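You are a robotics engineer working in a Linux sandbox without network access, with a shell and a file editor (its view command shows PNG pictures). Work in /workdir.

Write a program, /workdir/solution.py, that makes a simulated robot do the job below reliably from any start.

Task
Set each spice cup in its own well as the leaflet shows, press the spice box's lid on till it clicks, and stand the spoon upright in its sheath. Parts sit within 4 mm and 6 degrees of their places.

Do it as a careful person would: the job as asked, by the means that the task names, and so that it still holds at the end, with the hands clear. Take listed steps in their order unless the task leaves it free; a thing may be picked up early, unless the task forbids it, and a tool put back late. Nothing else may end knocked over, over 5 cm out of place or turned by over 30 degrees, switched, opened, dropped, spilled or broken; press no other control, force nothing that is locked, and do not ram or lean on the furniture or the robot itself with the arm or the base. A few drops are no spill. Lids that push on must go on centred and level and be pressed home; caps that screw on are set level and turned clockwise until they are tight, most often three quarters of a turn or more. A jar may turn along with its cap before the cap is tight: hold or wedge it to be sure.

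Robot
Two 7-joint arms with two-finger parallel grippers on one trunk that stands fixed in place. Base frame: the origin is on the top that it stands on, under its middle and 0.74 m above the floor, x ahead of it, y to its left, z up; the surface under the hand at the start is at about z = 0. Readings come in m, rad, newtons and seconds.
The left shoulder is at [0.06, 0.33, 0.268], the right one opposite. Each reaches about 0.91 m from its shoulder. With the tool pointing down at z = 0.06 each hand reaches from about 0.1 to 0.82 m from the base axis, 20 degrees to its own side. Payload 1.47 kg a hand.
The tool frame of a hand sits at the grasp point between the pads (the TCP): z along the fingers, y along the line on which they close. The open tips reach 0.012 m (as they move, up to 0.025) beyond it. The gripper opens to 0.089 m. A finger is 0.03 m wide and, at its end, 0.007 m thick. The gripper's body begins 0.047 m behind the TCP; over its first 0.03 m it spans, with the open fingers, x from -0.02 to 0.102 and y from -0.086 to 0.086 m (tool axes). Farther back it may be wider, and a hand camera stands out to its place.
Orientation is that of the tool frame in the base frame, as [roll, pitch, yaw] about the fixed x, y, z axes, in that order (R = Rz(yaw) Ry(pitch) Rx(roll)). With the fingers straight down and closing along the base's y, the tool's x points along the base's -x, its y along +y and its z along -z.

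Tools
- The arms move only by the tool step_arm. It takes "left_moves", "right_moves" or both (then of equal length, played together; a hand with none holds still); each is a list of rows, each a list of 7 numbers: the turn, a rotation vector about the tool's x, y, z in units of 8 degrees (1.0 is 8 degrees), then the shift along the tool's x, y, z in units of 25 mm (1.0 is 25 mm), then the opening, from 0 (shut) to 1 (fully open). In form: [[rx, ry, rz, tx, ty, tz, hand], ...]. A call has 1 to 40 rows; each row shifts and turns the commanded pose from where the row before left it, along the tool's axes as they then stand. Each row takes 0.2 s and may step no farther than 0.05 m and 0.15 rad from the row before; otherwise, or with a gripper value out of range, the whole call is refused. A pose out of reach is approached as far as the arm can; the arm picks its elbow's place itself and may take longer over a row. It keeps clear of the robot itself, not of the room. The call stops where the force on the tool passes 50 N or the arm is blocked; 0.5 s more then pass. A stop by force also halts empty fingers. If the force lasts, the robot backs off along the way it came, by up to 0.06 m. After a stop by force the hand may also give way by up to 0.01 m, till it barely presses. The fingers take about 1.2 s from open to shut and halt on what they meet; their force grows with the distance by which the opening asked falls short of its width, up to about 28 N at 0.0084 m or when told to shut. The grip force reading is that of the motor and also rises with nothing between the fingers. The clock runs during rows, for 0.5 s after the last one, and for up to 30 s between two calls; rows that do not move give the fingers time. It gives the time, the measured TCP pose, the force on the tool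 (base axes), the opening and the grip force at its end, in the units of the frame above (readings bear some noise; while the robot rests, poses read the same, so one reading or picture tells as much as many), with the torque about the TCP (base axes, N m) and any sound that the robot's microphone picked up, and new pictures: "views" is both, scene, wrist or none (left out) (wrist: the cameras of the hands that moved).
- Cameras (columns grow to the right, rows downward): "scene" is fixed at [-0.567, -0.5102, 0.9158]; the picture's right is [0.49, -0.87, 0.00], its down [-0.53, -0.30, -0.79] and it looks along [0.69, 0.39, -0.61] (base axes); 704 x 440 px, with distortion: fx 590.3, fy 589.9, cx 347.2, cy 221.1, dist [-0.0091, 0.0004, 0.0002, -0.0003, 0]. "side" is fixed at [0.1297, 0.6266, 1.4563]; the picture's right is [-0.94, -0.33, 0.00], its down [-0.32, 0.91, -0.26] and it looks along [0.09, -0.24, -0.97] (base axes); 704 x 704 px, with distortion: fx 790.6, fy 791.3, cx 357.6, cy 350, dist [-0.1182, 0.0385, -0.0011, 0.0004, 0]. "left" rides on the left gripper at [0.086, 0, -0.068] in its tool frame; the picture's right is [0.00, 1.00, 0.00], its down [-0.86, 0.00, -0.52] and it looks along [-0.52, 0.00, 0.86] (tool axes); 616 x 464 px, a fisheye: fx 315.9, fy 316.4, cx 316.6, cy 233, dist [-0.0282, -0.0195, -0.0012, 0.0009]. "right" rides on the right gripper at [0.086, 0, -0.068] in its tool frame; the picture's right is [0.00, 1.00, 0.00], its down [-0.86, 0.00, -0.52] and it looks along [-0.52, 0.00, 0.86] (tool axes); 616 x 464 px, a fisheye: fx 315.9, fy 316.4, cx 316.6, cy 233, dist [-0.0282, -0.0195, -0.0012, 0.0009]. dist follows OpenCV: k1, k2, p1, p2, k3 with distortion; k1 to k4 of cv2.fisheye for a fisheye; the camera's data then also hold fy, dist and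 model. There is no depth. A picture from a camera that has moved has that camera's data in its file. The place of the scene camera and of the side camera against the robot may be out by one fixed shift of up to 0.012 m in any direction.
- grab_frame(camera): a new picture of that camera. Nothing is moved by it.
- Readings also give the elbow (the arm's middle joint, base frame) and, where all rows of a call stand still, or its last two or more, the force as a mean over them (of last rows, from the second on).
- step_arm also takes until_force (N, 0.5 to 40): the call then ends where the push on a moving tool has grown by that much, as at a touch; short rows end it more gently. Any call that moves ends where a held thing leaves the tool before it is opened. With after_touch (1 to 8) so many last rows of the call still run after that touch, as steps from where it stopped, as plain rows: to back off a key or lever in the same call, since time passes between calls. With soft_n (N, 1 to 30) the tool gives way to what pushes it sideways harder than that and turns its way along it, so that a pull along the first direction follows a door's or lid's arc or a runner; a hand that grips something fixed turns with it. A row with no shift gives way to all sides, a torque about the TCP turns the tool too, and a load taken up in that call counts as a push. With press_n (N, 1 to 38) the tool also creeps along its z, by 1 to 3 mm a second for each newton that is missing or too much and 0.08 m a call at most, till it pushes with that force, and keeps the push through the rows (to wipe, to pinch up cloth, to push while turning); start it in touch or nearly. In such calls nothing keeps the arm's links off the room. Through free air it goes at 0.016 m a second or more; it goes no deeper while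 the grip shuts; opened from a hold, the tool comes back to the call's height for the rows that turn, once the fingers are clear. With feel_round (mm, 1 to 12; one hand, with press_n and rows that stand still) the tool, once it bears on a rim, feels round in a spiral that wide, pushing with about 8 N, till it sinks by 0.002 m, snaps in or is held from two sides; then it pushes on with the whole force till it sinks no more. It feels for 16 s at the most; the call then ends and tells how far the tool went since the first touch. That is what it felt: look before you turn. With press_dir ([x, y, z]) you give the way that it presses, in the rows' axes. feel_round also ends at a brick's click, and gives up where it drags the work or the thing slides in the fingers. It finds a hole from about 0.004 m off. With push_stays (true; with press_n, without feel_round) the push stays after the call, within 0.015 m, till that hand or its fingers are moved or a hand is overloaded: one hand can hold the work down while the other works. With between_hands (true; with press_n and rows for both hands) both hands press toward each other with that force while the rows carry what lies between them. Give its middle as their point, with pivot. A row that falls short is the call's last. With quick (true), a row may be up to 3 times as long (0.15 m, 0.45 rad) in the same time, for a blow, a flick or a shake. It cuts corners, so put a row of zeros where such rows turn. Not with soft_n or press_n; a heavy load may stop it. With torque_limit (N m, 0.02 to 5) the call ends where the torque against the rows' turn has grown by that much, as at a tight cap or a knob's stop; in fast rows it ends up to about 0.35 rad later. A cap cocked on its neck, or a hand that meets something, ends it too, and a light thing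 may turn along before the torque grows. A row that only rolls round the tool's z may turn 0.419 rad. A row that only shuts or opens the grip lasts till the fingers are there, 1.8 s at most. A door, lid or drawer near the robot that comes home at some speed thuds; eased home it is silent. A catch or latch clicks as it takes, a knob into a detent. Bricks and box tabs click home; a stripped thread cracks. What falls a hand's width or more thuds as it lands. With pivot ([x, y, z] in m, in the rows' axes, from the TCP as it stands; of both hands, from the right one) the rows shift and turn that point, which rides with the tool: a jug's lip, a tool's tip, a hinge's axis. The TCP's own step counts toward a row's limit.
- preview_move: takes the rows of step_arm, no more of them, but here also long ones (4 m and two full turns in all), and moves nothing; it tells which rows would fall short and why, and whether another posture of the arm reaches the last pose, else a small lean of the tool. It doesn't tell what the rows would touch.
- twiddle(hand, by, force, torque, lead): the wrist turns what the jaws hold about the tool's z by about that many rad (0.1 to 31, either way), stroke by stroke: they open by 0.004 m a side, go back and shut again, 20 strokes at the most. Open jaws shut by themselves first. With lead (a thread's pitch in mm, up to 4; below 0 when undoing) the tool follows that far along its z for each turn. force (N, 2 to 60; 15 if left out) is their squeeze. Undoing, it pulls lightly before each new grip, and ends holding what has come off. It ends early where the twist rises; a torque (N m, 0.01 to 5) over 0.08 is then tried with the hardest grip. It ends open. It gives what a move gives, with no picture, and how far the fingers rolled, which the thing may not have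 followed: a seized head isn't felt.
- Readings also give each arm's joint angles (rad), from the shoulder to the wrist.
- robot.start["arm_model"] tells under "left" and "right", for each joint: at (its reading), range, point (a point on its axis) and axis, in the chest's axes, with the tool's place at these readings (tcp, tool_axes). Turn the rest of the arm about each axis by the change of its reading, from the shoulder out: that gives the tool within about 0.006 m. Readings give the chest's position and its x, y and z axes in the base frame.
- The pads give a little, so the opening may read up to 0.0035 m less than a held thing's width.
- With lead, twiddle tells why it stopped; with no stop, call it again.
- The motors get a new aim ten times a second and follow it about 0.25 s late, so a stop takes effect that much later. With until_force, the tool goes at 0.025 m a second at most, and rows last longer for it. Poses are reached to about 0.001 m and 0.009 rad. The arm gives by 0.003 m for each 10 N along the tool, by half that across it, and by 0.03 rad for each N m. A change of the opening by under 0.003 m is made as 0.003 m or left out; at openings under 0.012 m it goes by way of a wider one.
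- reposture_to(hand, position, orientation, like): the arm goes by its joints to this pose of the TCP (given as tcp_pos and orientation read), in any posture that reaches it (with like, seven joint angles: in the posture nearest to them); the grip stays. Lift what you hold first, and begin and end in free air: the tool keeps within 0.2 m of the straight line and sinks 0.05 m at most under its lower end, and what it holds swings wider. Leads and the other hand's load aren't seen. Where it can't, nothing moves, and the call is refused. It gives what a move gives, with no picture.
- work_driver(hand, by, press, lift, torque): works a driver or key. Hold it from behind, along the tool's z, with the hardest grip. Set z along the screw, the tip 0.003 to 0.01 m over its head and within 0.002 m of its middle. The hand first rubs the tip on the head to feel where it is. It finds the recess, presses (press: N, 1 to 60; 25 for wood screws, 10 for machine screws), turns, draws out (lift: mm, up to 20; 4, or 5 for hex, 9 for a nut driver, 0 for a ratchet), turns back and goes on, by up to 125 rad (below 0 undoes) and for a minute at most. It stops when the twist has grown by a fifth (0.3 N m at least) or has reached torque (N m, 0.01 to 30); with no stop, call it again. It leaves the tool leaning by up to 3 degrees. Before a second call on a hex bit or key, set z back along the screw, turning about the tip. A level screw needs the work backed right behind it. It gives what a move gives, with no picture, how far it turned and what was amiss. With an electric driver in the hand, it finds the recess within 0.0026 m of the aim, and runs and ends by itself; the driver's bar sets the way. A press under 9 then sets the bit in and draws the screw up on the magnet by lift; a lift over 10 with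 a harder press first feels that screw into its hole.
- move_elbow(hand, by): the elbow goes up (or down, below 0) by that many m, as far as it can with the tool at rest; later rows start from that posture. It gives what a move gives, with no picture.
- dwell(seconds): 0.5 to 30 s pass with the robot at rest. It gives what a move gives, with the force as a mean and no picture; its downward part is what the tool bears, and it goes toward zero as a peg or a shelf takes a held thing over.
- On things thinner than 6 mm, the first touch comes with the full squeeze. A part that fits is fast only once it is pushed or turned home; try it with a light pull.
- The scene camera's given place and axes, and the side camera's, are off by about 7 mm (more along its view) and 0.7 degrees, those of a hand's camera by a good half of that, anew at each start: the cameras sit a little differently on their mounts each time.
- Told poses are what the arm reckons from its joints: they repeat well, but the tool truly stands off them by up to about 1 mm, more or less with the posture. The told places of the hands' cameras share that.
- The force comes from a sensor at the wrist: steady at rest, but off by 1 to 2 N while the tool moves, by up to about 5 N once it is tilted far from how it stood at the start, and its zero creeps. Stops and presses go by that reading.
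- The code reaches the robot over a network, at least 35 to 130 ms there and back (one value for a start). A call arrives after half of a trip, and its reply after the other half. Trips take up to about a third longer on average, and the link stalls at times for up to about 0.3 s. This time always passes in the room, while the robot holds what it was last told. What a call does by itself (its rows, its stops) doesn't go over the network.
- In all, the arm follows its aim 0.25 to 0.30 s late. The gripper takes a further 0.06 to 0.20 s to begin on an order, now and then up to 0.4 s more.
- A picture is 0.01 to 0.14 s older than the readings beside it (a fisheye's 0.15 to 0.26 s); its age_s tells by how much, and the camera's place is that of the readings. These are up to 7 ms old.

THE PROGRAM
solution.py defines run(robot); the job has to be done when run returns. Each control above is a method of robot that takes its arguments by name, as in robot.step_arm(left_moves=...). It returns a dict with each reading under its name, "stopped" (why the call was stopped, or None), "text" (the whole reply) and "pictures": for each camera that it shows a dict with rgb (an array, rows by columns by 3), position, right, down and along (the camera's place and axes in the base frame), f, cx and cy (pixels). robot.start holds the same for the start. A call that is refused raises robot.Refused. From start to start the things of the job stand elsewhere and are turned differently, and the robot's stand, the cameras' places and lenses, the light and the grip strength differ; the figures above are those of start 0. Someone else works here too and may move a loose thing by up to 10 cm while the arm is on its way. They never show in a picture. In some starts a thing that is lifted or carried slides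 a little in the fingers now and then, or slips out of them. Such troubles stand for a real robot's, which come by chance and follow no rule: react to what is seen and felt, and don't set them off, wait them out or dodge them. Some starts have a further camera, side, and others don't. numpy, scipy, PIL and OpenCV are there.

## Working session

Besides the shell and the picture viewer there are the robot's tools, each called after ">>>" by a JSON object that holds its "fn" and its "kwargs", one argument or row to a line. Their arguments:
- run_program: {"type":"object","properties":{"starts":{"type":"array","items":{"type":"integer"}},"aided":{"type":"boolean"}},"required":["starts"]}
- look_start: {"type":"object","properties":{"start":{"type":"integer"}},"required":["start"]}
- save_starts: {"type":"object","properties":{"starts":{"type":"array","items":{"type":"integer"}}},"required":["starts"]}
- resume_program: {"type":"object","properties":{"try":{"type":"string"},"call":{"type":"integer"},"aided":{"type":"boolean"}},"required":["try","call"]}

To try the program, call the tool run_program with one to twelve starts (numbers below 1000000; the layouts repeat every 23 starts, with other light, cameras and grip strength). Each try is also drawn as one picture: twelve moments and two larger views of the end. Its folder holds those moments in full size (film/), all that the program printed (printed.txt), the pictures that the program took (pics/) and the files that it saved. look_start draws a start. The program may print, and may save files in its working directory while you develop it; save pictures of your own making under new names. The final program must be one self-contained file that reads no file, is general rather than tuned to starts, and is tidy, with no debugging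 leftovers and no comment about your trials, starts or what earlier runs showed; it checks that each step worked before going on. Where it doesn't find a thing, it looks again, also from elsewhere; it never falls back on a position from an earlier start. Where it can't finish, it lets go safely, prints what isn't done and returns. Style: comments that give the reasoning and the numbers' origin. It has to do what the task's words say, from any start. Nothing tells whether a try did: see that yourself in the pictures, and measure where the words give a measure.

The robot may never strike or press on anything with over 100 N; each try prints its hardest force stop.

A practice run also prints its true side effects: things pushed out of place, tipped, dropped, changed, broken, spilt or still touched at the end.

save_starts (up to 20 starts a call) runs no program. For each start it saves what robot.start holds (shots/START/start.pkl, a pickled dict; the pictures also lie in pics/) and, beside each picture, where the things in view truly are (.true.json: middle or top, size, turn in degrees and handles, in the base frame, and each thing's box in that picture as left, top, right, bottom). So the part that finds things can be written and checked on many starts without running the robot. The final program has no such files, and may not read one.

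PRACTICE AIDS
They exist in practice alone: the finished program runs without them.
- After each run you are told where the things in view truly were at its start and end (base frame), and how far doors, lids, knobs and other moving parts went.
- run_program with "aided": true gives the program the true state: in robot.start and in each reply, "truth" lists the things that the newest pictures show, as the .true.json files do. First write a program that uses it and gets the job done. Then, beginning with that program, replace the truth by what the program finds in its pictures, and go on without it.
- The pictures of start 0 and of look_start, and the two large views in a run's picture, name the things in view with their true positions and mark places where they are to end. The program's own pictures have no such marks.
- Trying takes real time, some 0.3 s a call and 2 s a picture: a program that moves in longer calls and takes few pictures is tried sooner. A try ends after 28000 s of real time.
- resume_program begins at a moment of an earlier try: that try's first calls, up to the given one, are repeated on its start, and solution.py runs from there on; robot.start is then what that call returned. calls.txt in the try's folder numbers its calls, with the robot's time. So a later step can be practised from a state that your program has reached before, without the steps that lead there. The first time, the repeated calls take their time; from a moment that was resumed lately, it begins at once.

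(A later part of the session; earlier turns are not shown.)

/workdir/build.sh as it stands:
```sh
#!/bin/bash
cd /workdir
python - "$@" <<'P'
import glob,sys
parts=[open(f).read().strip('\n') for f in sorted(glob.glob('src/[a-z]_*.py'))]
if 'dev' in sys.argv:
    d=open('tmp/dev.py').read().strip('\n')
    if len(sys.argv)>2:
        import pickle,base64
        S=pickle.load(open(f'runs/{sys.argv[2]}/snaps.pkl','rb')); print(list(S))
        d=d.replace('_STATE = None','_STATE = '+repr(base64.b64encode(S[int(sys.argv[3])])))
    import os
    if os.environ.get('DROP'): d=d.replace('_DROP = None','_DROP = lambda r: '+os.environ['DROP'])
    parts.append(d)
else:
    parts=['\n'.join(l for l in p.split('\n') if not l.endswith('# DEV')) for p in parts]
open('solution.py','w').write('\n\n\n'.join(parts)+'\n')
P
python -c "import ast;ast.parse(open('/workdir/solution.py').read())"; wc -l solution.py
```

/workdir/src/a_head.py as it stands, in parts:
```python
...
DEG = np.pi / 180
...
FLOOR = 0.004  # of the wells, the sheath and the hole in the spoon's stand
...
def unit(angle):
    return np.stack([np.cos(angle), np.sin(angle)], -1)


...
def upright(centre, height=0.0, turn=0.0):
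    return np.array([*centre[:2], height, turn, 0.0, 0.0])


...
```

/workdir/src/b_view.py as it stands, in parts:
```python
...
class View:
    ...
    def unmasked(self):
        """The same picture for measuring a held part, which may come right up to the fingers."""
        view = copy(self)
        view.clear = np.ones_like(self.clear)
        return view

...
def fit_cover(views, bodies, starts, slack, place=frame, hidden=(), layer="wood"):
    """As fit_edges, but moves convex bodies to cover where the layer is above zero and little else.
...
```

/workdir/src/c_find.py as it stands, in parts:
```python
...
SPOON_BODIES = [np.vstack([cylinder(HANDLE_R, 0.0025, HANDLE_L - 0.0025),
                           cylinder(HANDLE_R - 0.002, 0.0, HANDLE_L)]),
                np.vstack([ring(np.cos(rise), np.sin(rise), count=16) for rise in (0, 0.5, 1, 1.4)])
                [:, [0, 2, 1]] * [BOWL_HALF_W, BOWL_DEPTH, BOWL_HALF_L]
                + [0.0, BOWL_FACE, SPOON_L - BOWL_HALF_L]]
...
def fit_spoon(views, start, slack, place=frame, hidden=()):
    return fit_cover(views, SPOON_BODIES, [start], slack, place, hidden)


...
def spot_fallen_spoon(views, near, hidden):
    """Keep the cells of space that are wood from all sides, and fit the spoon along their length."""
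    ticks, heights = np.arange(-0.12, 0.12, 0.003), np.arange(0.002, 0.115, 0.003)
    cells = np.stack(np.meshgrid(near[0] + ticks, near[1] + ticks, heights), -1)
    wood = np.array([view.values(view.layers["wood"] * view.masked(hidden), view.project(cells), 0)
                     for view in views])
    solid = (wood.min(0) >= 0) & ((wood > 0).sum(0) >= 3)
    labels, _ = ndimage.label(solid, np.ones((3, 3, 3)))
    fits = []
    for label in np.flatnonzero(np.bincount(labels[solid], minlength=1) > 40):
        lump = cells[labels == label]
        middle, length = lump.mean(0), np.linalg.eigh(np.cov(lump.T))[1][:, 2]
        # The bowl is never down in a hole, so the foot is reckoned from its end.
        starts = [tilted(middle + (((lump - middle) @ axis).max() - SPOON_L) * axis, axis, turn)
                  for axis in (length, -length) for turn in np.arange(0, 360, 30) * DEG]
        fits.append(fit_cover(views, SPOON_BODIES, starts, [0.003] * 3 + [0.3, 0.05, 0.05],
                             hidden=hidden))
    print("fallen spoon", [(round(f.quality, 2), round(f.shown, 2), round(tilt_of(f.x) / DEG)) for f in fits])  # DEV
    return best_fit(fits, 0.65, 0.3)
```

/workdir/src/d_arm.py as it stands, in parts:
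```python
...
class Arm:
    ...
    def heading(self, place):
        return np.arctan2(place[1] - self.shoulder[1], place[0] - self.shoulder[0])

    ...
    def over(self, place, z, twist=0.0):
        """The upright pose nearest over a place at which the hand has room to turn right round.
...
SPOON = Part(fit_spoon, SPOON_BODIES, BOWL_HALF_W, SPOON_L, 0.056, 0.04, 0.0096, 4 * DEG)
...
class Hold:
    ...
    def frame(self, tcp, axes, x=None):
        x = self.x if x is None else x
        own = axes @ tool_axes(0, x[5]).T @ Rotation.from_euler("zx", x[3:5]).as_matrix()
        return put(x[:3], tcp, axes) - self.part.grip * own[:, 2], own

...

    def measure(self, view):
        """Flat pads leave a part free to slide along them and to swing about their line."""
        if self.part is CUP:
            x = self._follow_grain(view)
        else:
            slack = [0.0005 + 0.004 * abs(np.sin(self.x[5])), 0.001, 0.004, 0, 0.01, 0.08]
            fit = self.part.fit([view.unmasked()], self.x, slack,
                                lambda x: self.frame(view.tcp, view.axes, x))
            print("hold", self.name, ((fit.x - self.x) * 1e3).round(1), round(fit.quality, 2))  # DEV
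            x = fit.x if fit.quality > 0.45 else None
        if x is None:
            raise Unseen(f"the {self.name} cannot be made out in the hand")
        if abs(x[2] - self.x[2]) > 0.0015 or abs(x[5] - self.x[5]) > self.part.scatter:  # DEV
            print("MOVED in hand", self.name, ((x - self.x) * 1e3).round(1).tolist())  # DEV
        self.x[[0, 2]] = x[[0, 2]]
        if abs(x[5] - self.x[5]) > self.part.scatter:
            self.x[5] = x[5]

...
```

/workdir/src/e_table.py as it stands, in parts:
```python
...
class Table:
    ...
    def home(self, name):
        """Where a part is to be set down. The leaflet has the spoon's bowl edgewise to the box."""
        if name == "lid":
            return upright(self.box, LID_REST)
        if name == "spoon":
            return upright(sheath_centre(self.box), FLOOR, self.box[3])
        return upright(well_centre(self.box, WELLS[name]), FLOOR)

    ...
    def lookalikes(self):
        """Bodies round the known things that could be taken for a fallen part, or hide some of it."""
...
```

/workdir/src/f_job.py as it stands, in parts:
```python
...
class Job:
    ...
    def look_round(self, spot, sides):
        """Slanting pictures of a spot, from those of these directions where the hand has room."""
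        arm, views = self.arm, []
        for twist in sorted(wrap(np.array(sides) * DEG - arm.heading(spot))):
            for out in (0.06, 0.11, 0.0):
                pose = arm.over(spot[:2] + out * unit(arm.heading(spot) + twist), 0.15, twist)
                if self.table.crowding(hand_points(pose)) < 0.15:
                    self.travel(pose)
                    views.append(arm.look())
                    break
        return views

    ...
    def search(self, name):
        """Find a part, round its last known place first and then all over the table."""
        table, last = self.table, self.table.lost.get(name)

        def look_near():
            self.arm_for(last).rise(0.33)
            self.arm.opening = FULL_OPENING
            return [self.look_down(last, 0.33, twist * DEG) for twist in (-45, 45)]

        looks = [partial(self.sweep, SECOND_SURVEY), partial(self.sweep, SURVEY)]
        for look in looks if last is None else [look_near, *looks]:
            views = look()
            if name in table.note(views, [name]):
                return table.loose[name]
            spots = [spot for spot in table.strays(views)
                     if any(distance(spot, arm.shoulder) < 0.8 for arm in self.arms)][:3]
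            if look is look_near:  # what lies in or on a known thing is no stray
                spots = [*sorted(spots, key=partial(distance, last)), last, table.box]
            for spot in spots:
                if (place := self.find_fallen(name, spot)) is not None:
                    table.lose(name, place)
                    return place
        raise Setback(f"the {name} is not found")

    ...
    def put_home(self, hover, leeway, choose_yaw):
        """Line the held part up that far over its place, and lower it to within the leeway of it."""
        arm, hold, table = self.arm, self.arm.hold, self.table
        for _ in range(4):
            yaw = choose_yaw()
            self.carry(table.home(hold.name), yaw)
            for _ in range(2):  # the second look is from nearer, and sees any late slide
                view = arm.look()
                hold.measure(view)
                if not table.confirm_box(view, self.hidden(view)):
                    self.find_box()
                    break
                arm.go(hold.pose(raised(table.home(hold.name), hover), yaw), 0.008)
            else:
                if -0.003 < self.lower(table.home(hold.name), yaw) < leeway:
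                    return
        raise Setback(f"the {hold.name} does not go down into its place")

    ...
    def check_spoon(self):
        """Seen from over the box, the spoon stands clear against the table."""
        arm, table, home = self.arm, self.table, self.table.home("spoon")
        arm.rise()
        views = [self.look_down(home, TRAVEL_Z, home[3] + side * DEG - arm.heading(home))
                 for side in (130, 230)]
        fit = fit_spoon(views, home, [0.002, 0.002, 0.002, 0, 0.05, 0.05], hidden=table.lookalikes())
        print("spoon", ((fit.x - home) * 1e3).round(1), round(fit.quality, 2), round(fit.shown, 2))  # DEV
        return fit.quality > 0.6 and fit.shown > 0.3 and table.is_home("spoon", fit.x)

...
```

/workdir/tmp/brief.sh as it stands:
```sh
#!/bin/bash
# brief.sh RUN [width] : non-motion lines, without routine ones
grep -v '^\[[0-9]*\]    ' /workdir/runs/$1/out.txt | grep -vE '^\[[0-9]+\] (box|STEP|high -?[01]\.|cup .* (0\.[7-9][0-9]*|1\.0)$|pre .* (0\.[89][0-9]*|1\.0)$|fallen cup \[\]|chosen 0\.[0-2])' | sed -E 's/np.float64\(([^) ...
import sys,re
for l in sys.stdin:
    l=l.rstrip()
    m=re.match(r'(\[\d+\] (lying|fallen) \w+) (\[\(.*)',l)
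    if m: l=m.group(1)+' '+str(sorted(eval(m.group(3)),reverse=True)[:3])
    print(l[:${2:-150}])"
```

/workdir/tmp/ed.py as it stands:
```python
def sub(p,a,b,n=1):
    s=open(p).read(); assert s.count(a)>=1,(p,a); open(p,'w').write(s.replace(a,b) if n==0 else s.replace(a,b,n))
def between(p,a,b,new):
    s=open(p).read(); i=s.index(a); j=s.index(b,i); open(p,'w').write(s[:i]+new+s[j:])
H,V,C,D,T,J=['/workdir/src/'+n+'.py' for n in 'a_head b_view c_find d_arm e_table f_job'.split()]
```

View /workdir/tmp/a.png

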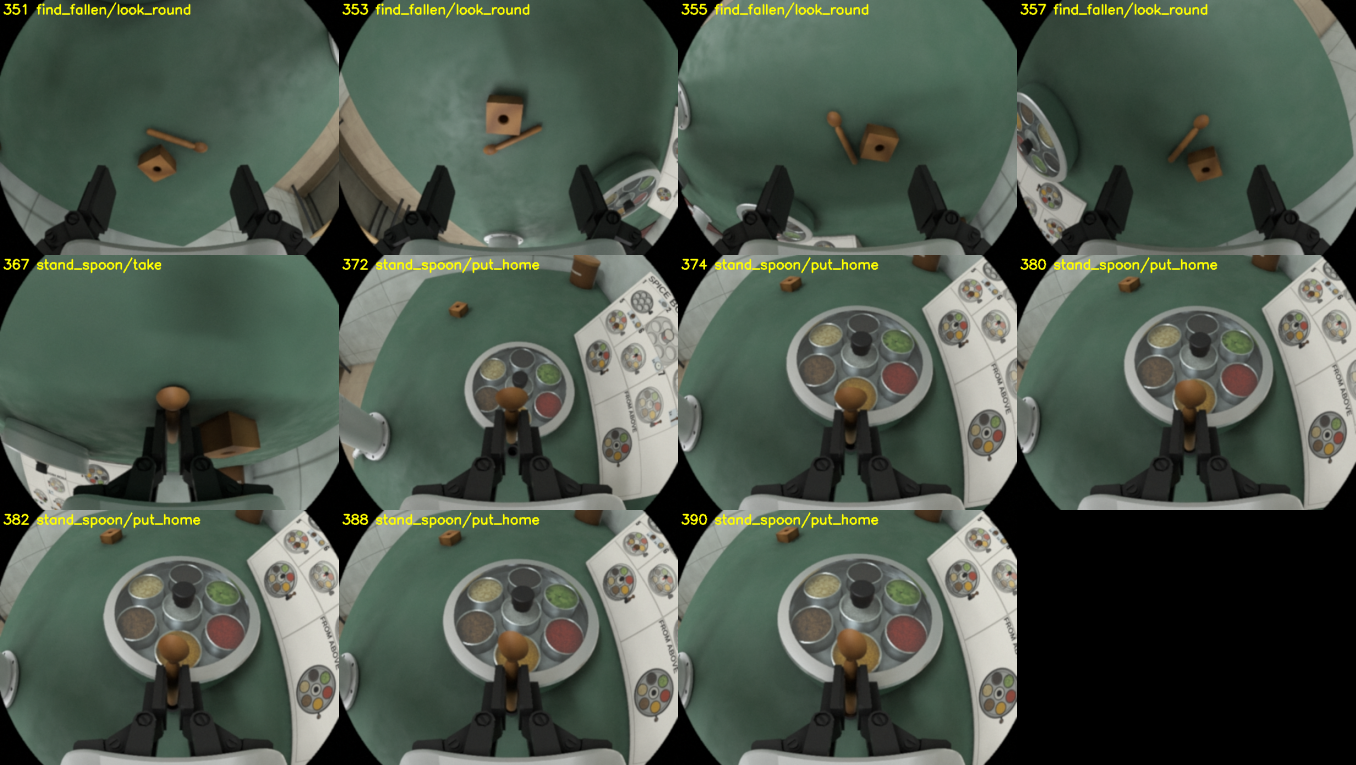

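```bash
cd /workdir; for f in runs/01[5-9]*/out.txt runs/02[0-5]*/out.txt; do grep -h -E 'hold spoon|^\[[0-9]+\] spoon ' $f | sed -E 's/^\[[0-9]+\] //; s/ +/ /g' | tr '\n' '|' | cut -c1-200; grep -q 'hold spoon' $f && echo " ${f:5:12}"; done | grep -v '^$' | head -60
```

```text
hold spoon [ 0.1 -0.2 0.2 0. 1.1 -22.5] 0.93|hold spoon [ 0.1 -0.2 0.9 0. 1. -0.4] 0.91|
 015_start10/
hold spoon [ 0.1 -0. 1.1 0. -0.1 -27.6] 0.88|hold spoon [ 0. -0. 0. 0. -1. -4.1] 0.88|
 015_start11/
hold spoon [ -0.1 0. 2.2 0. 8.8 -23.8] 0.95|hold spoon [0. 0. 0.1 0. 9.4 4.2] 0.94|
 015_start12/
hold spoon [ 0.1 -0.4 1.3 0. -4.8 -24.8] 0.94|hold spoon [ 0.2 -0.6 0.4 0. -3. 13. ] 0.89|
 015_start13/
hold spoon [ -0. 0.6 0.3 0. 2.9 -25.9] 0.9|hold spoon [ -0. 0.5 0. 0. 4.6 -23.9] 0.86|
 015_start8/o
hold spoon [ -0.1 0.2 1.2 0. 4.7 -34.4] 0.9|hold spoon [ 0. 0.2 0.3 0. 4.3 -18. ] 0.89|
 015_start9/o
hold spoon [ 0. 0.3 1.2 0. 0.5 -33.9] 0.89|hold spoon [ -0. 0.2 0.6 0. 0.2 -17.8] 0.87|
 016_start14/
hold spoon [ 0.1 0.5 0.4 0. -1.5 -28.9] 0.92|hold spoon [ 0.2 0.4 0.2 0. 0.9 -27.4] 0.9|
 016_start15/
hold spoon [ -0. 0.2 0.3 0. 2.4 -37.4] 0.94|hold spoon [ -0.1 0.1 0.6 0. 3. -10.1] 0.93|
 016_start16/
hold spoon [ 0.3 -0.1 0.1 0. 1.3 -36. ] 0.89|hold spoon [ 0. -0. 0.8 0. 4.2 -6.6] 0.89|
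 016_start17/
hold spoon [ 0.1 -0.1 0.7 0. 3.7 -25.7] 0.9|hold spoon [-0. -0.1 0.3 0. 2.1 -5.2] 0.87|
 016_start19/
hold spoon [ 0. 0.4 0.9 0. 2.6 -31.2] 0.93|hold spoon [ 0.2 0.4 0.6 0. 2. -10.2] 0.93|
 016_start20/
hold spoon [ 0.1 0. 0.8 0. 2.5 -33. ] 0.88|hold spoon [-0. -0.1 0.5 0. 2.7 -9.5] 0.88|
 016_start22/
hold spoon [ 0.1 0.1 0.5 0. 0.1 -22.4] 0.91|hold spoon [ 0. 0.2 0.6 0. 3.9 -1.3] 0.88|
 016_start26/
hold spoon [ -0. 0.5 1.4 0. 1.8 -27.9] 0.82|hold spoon [ 0.2 0.5 -0.1 0. 5.7 -57.7] 0.8|
 016_start27/
hold spoon [ 0.2 -0. 0.7 0. -0.6 -23.5] 0.85|hold spoon [ 0.1 -0. 0.6 0. -2.2 -9.9] 0.85|
 016_start28/
hold spoon [ 0.4 -0.4 -0.5 0. -6.1 -31.7] 0.85|hold spoon [ 0.3 -0.4 -0. 0. -6.4 -18.4] 0.84|spoon [ -0.4 0.9 -0.1 0. 7.2 -10.4] 0.92 0.63|
 020_start2/o
hold spoon [ 0.3 -0.3 0.8 0. -2. -19. ] 0.89|hold spoon [ -0.1 -0.4 -0.2 0. -3.6 -14.7] 0.9|spoon [-0.4 0.8 -0.4 0. 6.7 -7.5] 0.97 0.64|
 021_start1/o
hold spoon [ 0. 0.1 0.8 0. 4.2 -28.7] 0.88|hold spoon [ 0.1 0.2 -0. 0. 2.8 -28.3] 0.88|spoon [ 0.4 0.5 -0.6 0. 18. 7.9] 0.97 0.63|
 021_start7/o
hold spoon [ 0.2 -0.1 1.1 0. -0.3 -23.8] 0.91|hold spoon [ 0.1 -0.1 0.6 0. 3.6 -8.3] 0.9|spoon [ 0.2 -0. -0.7 0. -2.3 2.9] 0.97 0.64|
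 023_start5/o
hold spoon [ -0.1 0.5 1.1 0. 5.1 -26.1] 0.91|hold spoon [-0.1 0.4 0.3 0. 4.7 -5.4] 0.88|spoon [ 0.3 0. -0.8 0. 6.4 -9.4] 0.96 0.64|
 025_start3/o
```

```bash
cd /workdir; PYTHONPATH=tmp python - <<'E'
from ed import *
sub(D,'''    def measure(self, view):
        """Flat pads leave a part free to slide along them and to swing about their line."""
''','''    def measure(self, view, lookalikes):
        """Flat pads leave a part free to slide along them and to swing about their line."""
''')
sub(D,'''            fit = self.part.fit([view.unmasked()], self.x, slack,
                                lambda x: self.frame(view.tcp, view.axes, x))
            print("hold", self.name, ((fit.x - self.x) * 1e3).round(1), round(fit.quality, 2))  # DEV
''','''            fit = self.part.fit([view.unmasked()], self.x, slack,
                                lambda x: self.frame(view.tcp, view.axes, x),
                                lookalikes if self.part is SPOON else ())
            print("hold", self.name, ((fit.x - self.x) * 1e3).round(1), round(fit.quality, 2), round(fit.shown, 2))  # DEV
            if self.part is SPOON and fit.shown < 0.7:  # against the spices it has no outline
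                return
''')
sub(J,"hold.measure(view)","hold.measure(view, table.lookalikes())")
sub(J,'''            for out in (0.06, 0.11, 0.0):
                pose = arm.over(spot[:2] + out * unit(arm.heading(spot) + twist), 0.15, twist)
''','''            for out, z in ((0.06, 0.15), (0.11, 0.15), (0.0, 0.15), (0.08, 0.3)):
                pose = arm.over(spot[:2] + out * unit(arm.heading(spot) + twist), z, twist)
''')
sub(C,"((wood > 0).sum(0) >= 3)","((wood > 0).sum(0) >= min(3, len(views)))")
sub(J,'''                spots = [*sorted(spots, key=partial(distance, last)), last, table.box]
''','''                spots = [] if name == "lid" else sorted(spots, key=partial(distance, last))
                spots += [last, table.box]
''')
sub(J,'''        fit = fit_spoon(views, home, [0.002, 0.002, 0.002, 0, 0.05, 0.05], hidden=table.lookalikes())
''','''        starts = [upright(home, FLOOR, home[3] + turn * DEG) for turn in range(0, 360, 45)]
        fit = fit_cover(views, SPOON_BODIES, starts, [0.002, 0.002, 0.002, 0.3, 0.05, 0.05],
                        hidden=table.lookalikes())
''')
E
grep -n "def travel" -A14 src/f_job.py | head -5
DROP='{"spoon":[(r.uniform(0.05,1),r.uniform(-8,8),r.uniform(-8,8),0,0)]}' ./build.sh dev
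```

```text
36:    def travel(self, goal):
37-        """Go to a pose; from above, by way of the rest pose, if something tall is in between."""
38-        arm = self.arm
39-        rooms = [self.table.tall_room(hand_points(pose, arm.opening))
40-                 for pose in (arm.pose, *arm.path(goal))]
1794 solution.py
```

>>> {"fn": "run_program", "kwargs": {
  "starts": [6,9,10,11,12,13],
  "aided": true
}}

```text
start 6: the program ran to its end; ended at 752 s after 423 calls; force stops 3, the hardest at 59 N; side effects: none; picture: runs/027_start6/film.png
truly, at the start (base frame, m): spice box middle [0.364, 0.141, 0.02], turned -135.0 degrees; salt cup middle [0.422, 0.396, 0.021], turned 100.0 degrees; turmeric cup middle [0.204, 0.001, 0.021], turned -54.0 degrees; chilli cup middle [0.191, 0.289, 0.021], turned -86.0 degrees; cardamom cup middle [0.286, 0.356, 0.021], turned -52.0 degrees; mustard seed cup middle [0.274, -0.059, 0.021], turned -71.0 degrees; coriander cup middle [0.105, 0.207, 0.021], turned 103.0 degrees; cumin cup middle [0.149, 0.089, 0.021], turned 128.0 degrees; spice spoon middle [0.719, 0.421, 0.055], turned -106.0 degrees; spice box lid middle [0.585, 0.298, 0.027], turned -138.0 degrees; leaflet middle [0.567, -0.046, 0.133], turned -134.0 degrees
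truly, at the end (base frame, m): spice box middle [0.364, 0.141, 0.02], turned -135.0 degrees; salt cup middle [0.374, 0.151, 0.025], turned 60.0 degrees; turmeric cup middle [0.33, 0.105, 0.025], turned -137.0 degrees; chilli cup middle [0.39, 0.09, 0.025], turned -161.0 degrees; cardamom cup middle [0.436, 0.134, 0.025], turned -61.0 degrees; mustard seed cup middle [0.42, 0.197, 0.025], turned -68.0 degrees; coriander cup middle [0.358, 0.213, 0.025], turned 98.0 degrees; cumin cup middle [0.312, 0.168, 0.025], turned 154.0 degrees; spice spoon middle [0.215, -0.081, 0.005], turned 175.0 degrees; spice box lid middle [0.374, 0.151, 0.049], turned -164.0 degrees; second socket switch middle [0.316, -0.458, 0.407], turned to -7.0 degrees (shut -7.0, open 7.0); leaflet middle [0.567, -0.046, 0.133], turned -134.0 degrees
truly, parts that move: second socket switch turns from -7 (shut) to 7 (open) degrees: -7 at the start, -7 to -7 on the way, -7 at the end
cpu 42 [421] Not done: standing the spoon in its sheath 7 setbacks

start 9: the program ran to its end; ended at 783 s after 409 calls; force stops 0; side effects: none; picture: runs/027_start9/film.png
truly, at the start (base frame, m): spice box middle [0.391, 0.15, 0.02], turned -141.0 degrees; salt cup middle [0.588, 0.62, 0.021], turned -104.0 degrees; turmeric cup middle [0.294, -0.067, 0.021], turned 117.0 degrees; chilli cup middle [0.12, 0.018, 0.021], turned -132.0 degrees; cardamom cup middle [0.356, 0.443, 0.021], turned 20.0 degrees; mustard seed cup middle [0.267, 0.275, 0.021], turned -89.0 degrees; coriander cup middle [0.18, 0.087, 0.021], turned 9.0 degrees; cumin cup middle [0.253, 0.008, 0.021], turned 156.0 degrees; spice spoon middle [0.476, 0.49, 0.055], turned -161.0 degrees; spice box lid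 middle [0.598, 0.3, 0.027], turned -135.0 degrees; leaflet middle [0.56, -0.043, 0.133], turned -135.0 degrees; spoon stand middle [0.476, 0.49, 0.014], turned -161.0 degrees
truly, at the end (base frame, m): spice box middle [0.391, 0.15, 0.02], turned -141.0 degrees; salt cup middle [0.403, 0.159, 0.025], turned -159.0 degrees; turmeric cup middle [0.352, 0.12, 0.025], turned 36.0 degrees; chilli cup middle [0.412, 0.095, 0.025], turned 138.0 degrees; cardamom cup middle [0.462, 0.136, 0.025], turned 7.0 degrees; mustard seed cup middle [0.452, 0.199, 0.025], turned -49.0 degrees; coriander cup middle [0.393, 0.222, 0.025], turned -9.0 degrees; cumin cup middle [0.343, 0.183, 0.025], turned 167.0 degrees; spice spoon middle [0.309, 0.083, 0.055], turned -141.0 degrees; spice box lid middle [0.402, 0.159, 0.049], turned -159.0 degrees; leaflet middle [0.56, -0.043, 0.133], turned -135.0 degrees; spoon stand middle [0.476, 0.49, 0.014], turned -161.0 degrees
cpu 40  1 setbacks

start 10: the program ran to its end; ended at 696 s after 395 calls; force stops 0; side effects: none; picture: runs/027_start10/film.png
truly, at the start (base frame, m): spice box middle [0.345, 0.162, 0.02], turned 135.0 degrees; salt cup middle [0.394, 0.483, 0.021], turned 160.0 degrees; turmeric cup middle [0.043, 0.145, 0.021], turned -38.0 degrees; chilli cup middle [0.18, 0.055, 0.021], turned 167.0 degrees; cardamom cup middle [0.663, 0.406, 0.021], turned -48.0 degrees; mustard seed cup middle [0.087, -0.16, 0.021], turned 20.0 degrees; coriander cup middle [0.193, 0.325, 0.021], turned 70.0 degrees; cumin cup middle [0.219, -0.142, 0.021], turned 16.0 degrees; spice spoon middle [0.661, 0.501, 0.055], turned -145.0 degrees; spice box lid middle [0.55, 0.301, 0.027], turned -137.0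 degrees; leaflet middle [0.557, -0.063, 0.133], turned -135.0 degrees
truly, at the end (base frame, m): spice box middle [0.345, 0.162, 0.02], turned 135.0 degrees; salt cup middle [0.355, 0.152, 0.025], turned 104.0 degrees; turmeric cup middle [0.31, 0.199, 0.025], turned -15.0 degrees; chilli cup middle [0.294, 0.135, 0.025], turned -122.0 degrees; cardamom cup middle [0.339, 0.09, 0.025], turned 168.0 degrees; mustard seed cup middle [0.4, 0.107, 0.025], turned 45.0 degrees; coriander cup middle [0.417, 0.168, 0.025], turned 88.0 degrees; cumin cup middle [0.371, 0.215, 0.025], turned 26.0 degrees; spice spoon middle [0.269, 0.237, 0.055], turned 133.0 degrees; spice box lid middle [0.355, 0.152, 0.049], turned -150.0 degrees; second socket switch middle [0.316, -0.458, 0.407], turned to -7.0 degrees (shut -7.0, open 7.0); leaflet middle [0.557, -0.063, 0.133], turned -135.0 degrees
truly, parts that move: second socket switch turns from -7 (shut) to 7 (open) degrees: -7 at the start, -7 to -7 on the way, -7 at the end
cpu 37  1 setbacks

start 11: the program ran to its end; ended at 725 s after 401 calls; force stops 0; side effects: none; picture: runs/027_start11/film.png
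truly, at the start (base frame, m): spice box middle [0.345, 0.175, 0.02], turned -136.0 degrees; salt cup middle [0.194, 0.254, 0.021], turned 113.0 degrees; turmeric cup middle [0.103, -0.162, 0.021], turned -69.0 degrees; chilli cup middle [0.203, 0.063, 0.021], turned -76.0 degrees; cardamom cup middle [0.425, 0.356, 0.021], turned 0.0 degrees; mustard seed cup middle [0.154, -0.077, 0.021], turned 3.0 degrees; coriander cup middle [0.333, -0.056, 0.021], turned 49.0 degrees; cumin cup middle [0.132, 0.141, 0.021], turned 66.0 degrees; spice spoon middle [0.571, 0.516, 0.055], turned -167.0 degrees; spice box lid middle [0.598, 0.3, 0.027], turned -135.0 degrees; leaflet middle [0.577, -0.043, 0.133], turned -133.0 degrees; spoon stand middle [0.571, 0.516, 0.014], turned -167.0 degrees
truly, at the end (base frame, m): spice box middle [0.345, 0.175, 0.02], turned -136.0 degrees; salt cup middle [0.356, 0.185, 0.025], turned 117.0 degrees; turmeric cup middle [0.309, 0.141, 0.025], turned -128.0 degrees; chilli cup middle [0.37, 0.123, 0.025], turned -77.0 degrees; cardamom cup middle [0.417, 0.167, 0.025], turned -18.0 degrees; mustard seed cup middle [0.401, 0.23, 0.025], turned 2.0 degrees; coriander cup middle [0.34, 0.248, 0.025], turned 48.0 degrees; cumin cup middle [0.292, 0.203, 0.025], turned 60.0 degrees; spice spoon middle [0.269, 0.101, 0.055], turned -135.0 degrees; spice box lid middle [0.355, 0.185, 0.049], turned -158.0 degrees; second socket switch middle [0.316, -0.458, 0.407], turned to -7.0 degrees (shut -7.0, open 7.0); leaflet middle [0.577, -0.043, 0.133], turned -133.0 degrees
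truly, parts that move: second socket switch turns from -7 (shut) to 7 (open) degrees: -7 at the start, -7 to -7 on the way, -7 at the end
cpu 40  1 setbacks

start 12: the program ran to its end; ended at 936 s after 482 calls; force stops 0; side effects: none; picture: runs/027_start12/film.png
truly, at the start (base frame, m): spice box middle [0.4, 0.14, 0.02], turned -132.0 degrees; salt cup middle [0.371, 0.473, 0.021], turned -8.0 degrees; turmeric cup middle [0.073, -0.142, 0.021], turned -1.0 degrees; chilli cup middle [0.351, -0.066, 0.021], turned -35.0 degrees; cardamom cup middle [0.197, 0.268, 0.021], turned 128.0 degrees; mustard seed cup middle [0.193, -0.029, 0.021], turned -118.0 degrees; coriander cup middle [0.144, 0.057, 0.021], turned -8.0 degrees; cumin cup middle [0.075, 0.176, 0.021], turned -11.0 degrees; spice spoon middle [0.607, 0.541, 0.055], turned -98.0 degrees; spice box lid middle [0.607, 0.298, 0.027], turned -135.0 degrees; leaflet middle [0.56, -0.069, 0.133], turned -136.0 degrees; spoon stand middle [0.607, 0.541, 0.014], turned -98.0 degrees
truly, at the end (base frame, m): spice box middle [0.4, 0.14, 0.02], turned -132.0 degrees; salt cup middle [0.41, 0.15, 0.025], turned -60.0 degrees; turmeric cup middle [0.367, 0.103, 0.025], turned 8.0 degrees; chilli cup middle [0.43, 0.089, 0.025], turned -44.0 degrees; cardamom cup middle [0.473, 0.137, 0.025], turned 142.0 degrees; mustard seed cup middle [0.452, 0.198, 0.025], turned -131.0 degrees; coriander cup middle [0.389, 0.212, 0.025], turned 25.0 degrees; cumin cup middle [0.346, 0.164, 0.025], turned 2.0 degrees; spice spoon middle [0.33, 0.061, 0.055], turned -134.0 degrees; spice box lid middle [0.41, 0.151, 0.049], turned -159.0 degrees; leaflet middle [0.56, -0.069, 0.133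], turned -136.0 degrees
truly, parts that move: second socket switch turns from -7 (shut) to 7 (open) degrees: -7 at the start, -7 to -7 on the way, -7 at the end
cpu 42  1 setbacks

start 13: the program ran to its end; ended at 1230 s after 631 calls; force stops 0; side effects: none; picture: runs/027_start13/film.png
truly, at the start (base frame, m): spice box middle [0.429, 0.149, 0.02], turned -119.0 degrees; salt cup middle [0.338, 0.332, 0.021], turned 162.0 degrees; turmeric cup middle [0.308, 0.011, 0.021], turned -135.0 degrees; chilli cup middle [0.175, 0.036, 0.021], turned -38.0 degrees; cardamom cup middle [0.379, 0.521, 0.021], turned -15.0 degrees; mustard seed cup middle [0.043, -0.149, 0.021], turned -165.0 degrees; coriander cup middle [0.176, 0.241, 0.021], turned -68.0 degrees; cumin cup middle [0.083, 0.054, 0.021], turned -149.0 degrees; spice spoon middle [0.504, 0.432, 0.055], turned -164.0 degrees; spice box lid middle [0.642, 0.321, 0.027], turned -140.0 degrees; leaflet middle [0.593, -0.042, 0.133], turned -135.0 degrees; spoon stand middle [0.504, 0.432, 0.014], turned -164.0 degrees
truly, at the end (base frame, m): spice box middle [0.429, 0.149, 0.02], turned -119.0 degrees; salt cup middle [0.436, 0.162, 0.025], turned 137.0 degrees; turmeric cup middle [0.406, 0.107, 0.025], turned -40.0 degrees; chilli cup middle [0.469, 0.107, 0.025], turned 136.0 degrees; cardamom cup middle [0.501, 0.163, 0.025], turned -47.0 degrees; mustard seed cup middle [0.468, 0.218, 0.025], turned -161.0 degrees; coriander cup middle [0.404, 0.217, 0.025], turned -89.0 degrees; cumin cup middle [0.372, 0.162, 0.025], turned 163.0 degrees; spice spoon middle [0.442, 0.2, 0.059], turned 119.0 degrees; spice box lid middle [0.437, 0.162, 0.049], turned -163.0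 degrees; second socket switch middle [0.316, -0.458, 0.407], turned to -7.0 degrees (shut -7.0, open 7.0); leaflet middle [0.593, -0.042, 0.133], turned -135.0 degrees
truly, parts that move: second socket switch turns from -7 (shut) to 7 (open) degrees: -7 at the start, -7 to -7 on the way, -7 at the end
cpu 81 [630] Not done: standing the spoon in its sheath 6 setbacks
```

```bash
cd /workdir; for s in 6 12 13; do echo == $s; bash tmp/brief.sh 027_start$s 150 | sed -n '/DROP/,$p' | grep -v detour | head -42; done; grep -n "force\|blocked" runs/027_start6/out.txt | grep -v "changed by as much" | cut -c1-330
```

```text
== 6
[312] MOVED DROP spoon 0.98 -1 3 0 0
[316] Setback: the spoon slipped out of the fingers.
[321] strays [[0.295, 0.046, 0.026]]
[334] fallen spoon [(0.88, 0.69, 89)]
[334] MOVED fallen spoon [0.3303 0.0719 0.0587] 89 0.88
[342] fallen spoon [(0.97, 0.68, 90)]
[342] MOVED fallen spoon [0.3307 0.0724 0.0593] 90 0.97
[346] chosen 3.78 95 5 0.0 0.04
[366] strays [[0.209, -0.024, 0.026]]
[377] fallen spoon [(0.97, 1.0, 88)]
[377] MOVED fallen spoon [ 0.2112 -0.0175  0.0058] 88 0.97
[386] fallen spoon [(0.97, 1.0, 89)]
[386] MOVED fallen spoon [ 0.2112 -0.0169  0.0059] 89 0.97
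[399] chosen 2.79 0 10 0.0 0.04
[414] Setback: the left arm was stopped: stopped in row 5 (right hand): the force on the tool passed its limit at 58 N (the readings are from after th
[415] Setback: the left arm was stopped: stopped in row 4 (left hand): the force on the tool passed its limit at 59 N (the readings are from after the
[417] Setback: the left arm was stopped: stopped in row 4 (left hand): the force on the tool passed its limit at 58 N (the readings are from after the
[418] Setback: the left arm fell short.
[421] Setback: the right arm fell short.
[421] Not done: standing the spoon in its sheath
== 12
[299] MOVED DROP spoon 0.43 4 0 0 0
[302] Setback: the spoon slipped out of the fingers.
[307] strays [[0.56, 0.205, 0.026]]
[324] fallen spoon [(0.97, 1.0, 89)]
[324] MOVED fallen spoon [0.5557 0.2121 0.0055] 89 0.97
[346] fallen spoon [(0.97, 1.0, 89)]
[346] MOVED fallen spoon [0.5556 0.2121 0.0055] 89 0.97
[350] chosen 3.78 -85 0 0.0 0.04
[369] strays [[0.665, 0.227, 0.026], [0.78, -0.092, 0.026]]
[387] fallen spoon [(0.97, 1.0, 89)]
[387] MOVED fallen spoon [0.6591 0.2314 0.0055] 89 0.97
[405] fallen spoon [(0.96, 1.0, 89)]
[405] MOVED fallen spoon [0.6593 0.2317 0.0055] 89 0.96
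[413] chosen 2.62 0 15 0.0 0.04
[419] chosen 0.54 -65 -60 -0.0012717553917067428 0.04
[423] hold spoon [-2.1  0.7  0.9  0.  -9.2 16.9] 0.77 0.99
[425] hold spoon [-1.1  0.5  1.4  0.  -9.9  9.5] 0.77 0.91
[427] high 17.5
[435] strays []
[448] fallen spoon [(0.92, 0.65, 2)]
[448] MOVED fallen spoon [0.33   0.0607 0.0542] 2 0.92
[456] fallen spoon [(0.94, 0.55, 2)]
[456] MOVED fallen spoon [0.3303 0.0609 0.0541] 2 0.94
[460] chosen 0.59 -11 2 0.0 0.04
[468] hold spoon [-0.   0.4  1.   0.  10.9  1.9] 0.91 1.0
[470] hold spoon [-0.4  0.4  0.3  0.   9.6 -9.4] 0.9 0.96
[479] spoon [  1.    0.6  -0.9 -49.4   1.4  -1.7] 0.97 0.62
== 13
[281] MOVED DROP spoon 0.5 6 1 0 0
[284] Setback: the spoon slipped out of the fingers.
[289] strays []
[297] fallen spoon []
[307] fallen spoon [(0.87, 0.4, 90)]
[307] MOVED fallen spoon [0.4424 0.1993 0.06  ] 90 0.87
[316] fallen spoon []
[339] strays []
[359] strays []
[359] Setback: the spoon is not found.
[363] strays []
[371] fallen spoon [(0.58, 0.27, 60)]
[381] fallen spoon [(0.91, 0.42, 91)]
[381] MOVED fallen spoon [0.4423 0.1994 0.06  ] 91 0.91
[390] fallen spoon []
[413] strays []
[433] strays []
[433] Setback: the spoon is not found.
[437] strays []
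[445] fallen spoon [(0.55, 0.27, 61)]
[455] fallen spoon [(0.91, 0.41, 90)]
[455] MOVED fallen spoon [0.4422 0.1995 0.0603] 90 0.91
[464] fallen spoon []
[487] strays []
[507] strays []
[507] Setback: the spoon is not found.
[511] strays []
[519] fallen spoon [(0.57, 0.27, 61)]
[529] fallen spoon [(0.89, 0.41, 90)]
[529] MOVED fallen spoon [0.4422 0.1994 0.0601] 90 0.89
[538] fallen spoon [(0.89, 0.38, 89)]
[538] MOVED fallen spoon [0.4416 0.1982 0.0597] 89 0.89
[542] chosen 9.25 -125 10 0.0 0.04
[546] Setback: a finger met something at the spoon.
[552] strays []
[560] fallen spoon [(0.93, 0.42, 91)]
[560] MOVED fallen spoon [0.4417 0.1992 0.0604] 91 0.93
[569] fallen spoon []
[578] fallen spoon [(0.84, 0.43, 89)]
[578] MOVED fallen spoon [0.4416 0.2    0.0572] 89 0.84
[587] fallen spoon [(0.37, 0.42, 67)]
[610] strays []
494:[414]    stand_spoon/find_spoon/search/look_near/arm_for/use/park/go l t=735.5 p=[0.2686, -0.0675, 0.3425] w=0.0395 F=[0.3, 0.0, 1.1] J=[1.0, -0.1, 0.1, 1.8, -0.1, 1.4, -0.4] stopped in row 5 (right hand): the force on the tool passed its limit at 58 N (the readings are from after the stop) (hand on the other arm); the comma
495:[414] Setback: the left arm was stopped: stopped in row 5 (right hand): the force on the tool passed its limit at 58 N (the readings are from after the stop) (hand on the other arm); the commanded pose is now the measured one.
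497:[415]    stand_spoon/find_spoon/search/look_near/arm_for/use/park/go l t=736.6 p=[0.2819, -0.0484, 0.3437] w=0.0395 F=[0.3, -1.7, 1.4] J=[1.0, -0.1, 0.1, 1.8, -0.1, 1.4, -0.5] stopped in row 4 (left hand): the force on the tool passed its limit at 59 N (the readings are from after the stop) (hand on the other arm); the comma
498:[415] Setback: the left arm was stopped: stopped in row 4 (left hand): the force on the tool passed its limit at 59 N (the readings are from after the stop) (hand on the other arm); the commanded pose is now the measured one.
501:[417]    stand_spoon/find_spoon/search/look_near/arm_for/use/park/go l t=738.6 p=[0.3, -0.0244, 0.3463] w=0.0395 F=[2.2, 2.0, 0.6] J=[0.9, -0.2, 0.1, 1.9, -0.0, 1.4, -0.5] stopped in row 4 (left hand): the force on the tool passed its limit at 58 N (the readings are from after the stop) (hand on the other arm); the commanded
502:[417] Setback: the left arm was stopped: stopped in row 4 (left hand): the force on the tool passed its limit at 58 N (the readings are from after the stop) (hand on the other arm); the commanded pose is now the measured one.
```

```bash
cd /workdir; grep -E '^\[(38[6-9]|39[0-9]|4[01][0-9]|42.)\]' runs/027_start6/out.txt | grep -v preview | cut -c1-200
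```

```text
[386]    stand_spoon/find_spoon/search/find_fallen/look_round/look r t=692.1 p=[0.152, -0.0112, 0.1496] w=0.0887 F=[-0.7, 0.8, 0.6] J=[0.7, -0.4, 0.6, 2.6, 0.3, 0.9, -2.1]  
[386] fallen spoon [(np.float64(0.97), np.float64(1.0), 89)]
[386] MOVED fallen spoon [ 0.2112 -0.0169  0.0059] 89 0.97
[387]    stand_spoon/approach/arm_for/use/park/rise/go r t=694.5 p=[0.1529, -0.0111, 0.3401] w=0.0887 F=[-0.8, 0.6, 0.5] J=[0.7, -0.6, 0.4, 2.2, 0.2, 1.5, -2.2]  
[388]    stand_spoon/approach/arm_for/use/park/go r t=699.9 p=[0.2942, -0.221, 0.3405] w=0.0887 F=[-0.8, 0.9, 0.7] J=[-0.2, -0.8, 0.4, 2.3, 0.3, 1.6, -0.4]  
[389]    stand_spoon/approach/arm_for/use/park/square_up r t=701.4 p=[0.2941, -0.2215, 0.3402] w=0.0887 F=[-0.7, 0.5, 0.7] J=[0.4, -0.8, -0.0, 2.3, -0.0, 1.5, 0.0]  
[390]    stand_spoon/approach/travel/go l t=705.8 p=[0.1924, 0.0291, 0.1704] w=0.0885 F=[0.3, -0.3, 0.7] J=[0.2, -0.7, 0.9, 2.6, 0.6, 1.1, -0.5]  
[391]    stand_spoon/approach/square_up l t=707.6 p=[0.1927, 0.0292, 0.1707] w=0.0885 F=[0.3, -0.3, 1.2] J=[1.1, -0.4, 0.0, 2.6, 0.0, 0.9, -0.0]  
[399] chosen 2.79 0 10 0.0 0.04
[400]    stand_spoon/approach/go l t=709.9 p=[0.223, -0.0438, 0.1379] w=0.0395 F=[0.2, -0.4, 1.0] J=[1.1, 0.0, 0.1, 2.2, -0.0, 1.0, 0.0]  
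[401]    stand_spoon/take/go l t=711.3 p=[0.2189, -0.0341, 0.0898] w=0.0395 F=[0.4, -0.4, 1.3] J=[1.1, 0.1, 0.1, 2.3, -0.0, 0.9, -0.0]  
[402]    stand_spoon/take/feel l t=716.0 p=[0.2154, -0.0276, 0.0301] w=0.0395 F=[0.3, -0.3, 1.1] J=[1.1, 0.2, 0.1, 2.4, -0.0, 0.7, 0.0]  
[403]    stand_spoon/take/grip l t=717.6 p=[0.2154, -0.0276, 0.03] w=0.01 F=[0.4, -0.6, 0.9] J=[1.1, 0.2, 0.1, 2.4, -0.0, 0.7, 0.0]  
[404]    stand_spoon/take/look l t=718.4 p=[0.2154, -0.0276, 0.03] w=0.01 F=[0.4, -0.2, 1.1] J=[1.1, 0.2, 0.1, 2.4, -0.0, 0.7, 0.0]  
[405] chosen 0.02 -30 11 -0.0016892533742335525 0.04
[406]    stand_spoon/set_aside/carry/lift/go l t=720.8 p=[0.2157, -0.0272, 0.0834] w=0.01 F=[0.4, -0.2, 0.7] J=[1.1, 0.1, 0.1, 2.4, -0.0, 0.9, 0.0]  
[407]    stand_spoon/set_aside/carry/go l t=722.4 p=[0.213, -0.0919, 0.0825] w=0.01 F=[0.3, -0.2, 0.9] J=[1.1, 0.3, 0.2, 2.1, -0.2, 0.9, -0.3]  
[408]    stand_spoon/set_aside/go l t=723.4 p=[0.2136, -0.0926, 0.0642] w=0.01 F=[0.1, -0.5, 0.8] J=[1.2, 0.3, 0.1, 2.1, -0.1, 0.9, -0.3]  
[409]    stand_spoon/set_aside/lower/feel l t=726.9 p=[0.2138, -0.0914, 0.0276] w=0.0095 F=[0.2, -0.2, 1.4] J=[1.2, 0.4, 0.1, 2.1, -0.2, 0.8, -0.3] stopped in row 14 (left hand): the force on the tool
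[409] high -0.8
[410]    stand_spoon/set_aside/let_go/grip l t=728.3 p=[0.2138, -0.0914, 0.0275] w=0.0395 F=[0.2, -0.5, 0.9] J=[1.2, 0.4, 0.1, 2.1, -0.2, 0.8, -0.3]  
[411]    stand_spoon/set_aside/let_go/go l t=730.9 p=[0.2125, -0.1027, 0.0834] w=0.0395 F=[0.4, -0.4, 0.9] J=[1.2, 0.3, 0.1, 2.1, -0.1, 1.0, -0.3]  
[412]    stand_spoon/find_spoon/search/look_near/arm_for/use/park/rise/go l t=732.1 p=[0.2113, -0.1135, 0.1391] w=0.0395 F=[0.1, -0.2, 0.7] J=[1.2, 0.2, 0.1, 2.0, -0.1, 1.1, -0.3]  
[413]    stand_spoon/find_spoon/search/look_near/arm_for/use/park/rise/go l t=734.1 p=[0.2127, -0.1136, 0.34] w=0.0395 F=[0.3, -0.3, 0.9] J=[1.1, -0.0, 0.1, 1.8, 0.0, 1.4, -0.4]  
[414]    stand_spoon/find_spoon/search/look_near/arm_for/use/park/go l t=735.5 p=[0.2686, -0.0675, 0.3425] w=0.0395 F=[0.3, 0.0, 1.1] J=[1.0, -0.1, 0.1, 1.8, -0.1, 1.4, -0.4] stopped in row 5 (right h
[414] Setback: the left arm was stopped: stopped in row 5 (right hand): the force on the tool passed its limit at 58 N (the readings are from after the stop) (hand on the other arm); the commanded pos
[414] STEP 10
[415]    stand_spoon/find_spoon/search/look_near/arm_for/use/park/go l t=736.6 p=[0.2819, -0.0484, 0.3437] w=0.0395 F=[0.3, -1.7, 1.4] J=[1.0, -0.1, 0.1, 1.8, -0.1, 1.4, -0.5] stopped in row 4 (left h
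[415] Setback: the left arm was stopped: stopped in row 4 (left hand): the force on the tool passed its limit at 59 N (the readings are from after the stop) (hand on the other arm); the commanded pose
[415] STEP 10
[416]    stand_spoon/find_spoon/search/look_near/arm_for/use/park/rise/go l t=737.4 p=[0.2791, -0.0496, 0.3441] w=0.0395 F=[-3.7, -2.7, 0.1] J=[0.9, -0.1, 0.1, 1.9, 0.0, 1.4, -0.5]  
[417]    stand_spoon/find_spoon/search/look_near/arm_for/use/park/go l t=738.6 p=[0.3, -0.0244, 0.3463] w=0.0395 F=[2.2, 2.0, 0.6] J=[0.9, -0.2, 0.1, 1.9, -0.0, 1.4, -0.5] stopped in row 4 (left hand)
[417] Setback: the left arm was stopped: stopped in row 4 (left hand): the force on the tool passed its limit at 58 N (the readings are from after the stop) (hand on the other arm); the commanded pose
[417] STEP 10
[418]    stand_spoon/find_spoon/search/look_near/arm_for/use/park/go l t=743.6 p=[0.1931, 0.5696, 0.3382] w=0.0395 F=[0.1, -0.3, 0.9] J=[-0.2, -0.8, -0.5, 2.3, -0.4, 1.6, 0.4]  
[418] Setback: the left arm fell short.
[418] STEP 10
[419]    stand_spoon/find_spoon/search/look_near/arm_for/use/park/go l t=744.4 p=[0.2, 0.5721, 0.3405] w=0.0395 F=[0.4, -0.5, 0.9] J=[-0.2, -0.8, -0.5, 2.3, -0.4, 1.6, 0.4]  
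[420]    stand_spoon/find_spoon/search/look_near/arm_for/use/park/square_up l t=746.1 p=[0.2003, 0.572, 0.3407] w=0.0395 F=[0.3, -0.4, 0.7] J=[-1.0, -0.7, -0.0, 2.3, -0.0, 1.5, 0.0]  
[421]    stand_spoon/find_spoon/search/look_near/look_down/travel/go r t=748.7 p=[0.3029, 0.0006, 0.3195] w=0.0887 F=[-0.5, 0.9, 0.4] J=[0.5, -0.1, 0.4, 1.9, 0.1, 1.5, 0.8]  
[421] Setback: the right arm fell short.
[421] Not done: standing the spoon in its sheath
[422]    park/rise/go r t=750.5 p=[0.3018, 0.0011, 0.3405] w=0.0887 F=[-0.9, 0.9, 0.7] J=[0.5, -0.3, 0.4, 2.0, 0.1, 1.4, 0.8]  
[423]    park/go r t=752.5 p=[0.2949, -0.2203, 0.34] w=0.0887 F=[-1.1, 0.7, 0.7] J=[0.5, -0.7, -0.0, 2.3, -0.0, 1.5, 0.0]  
```

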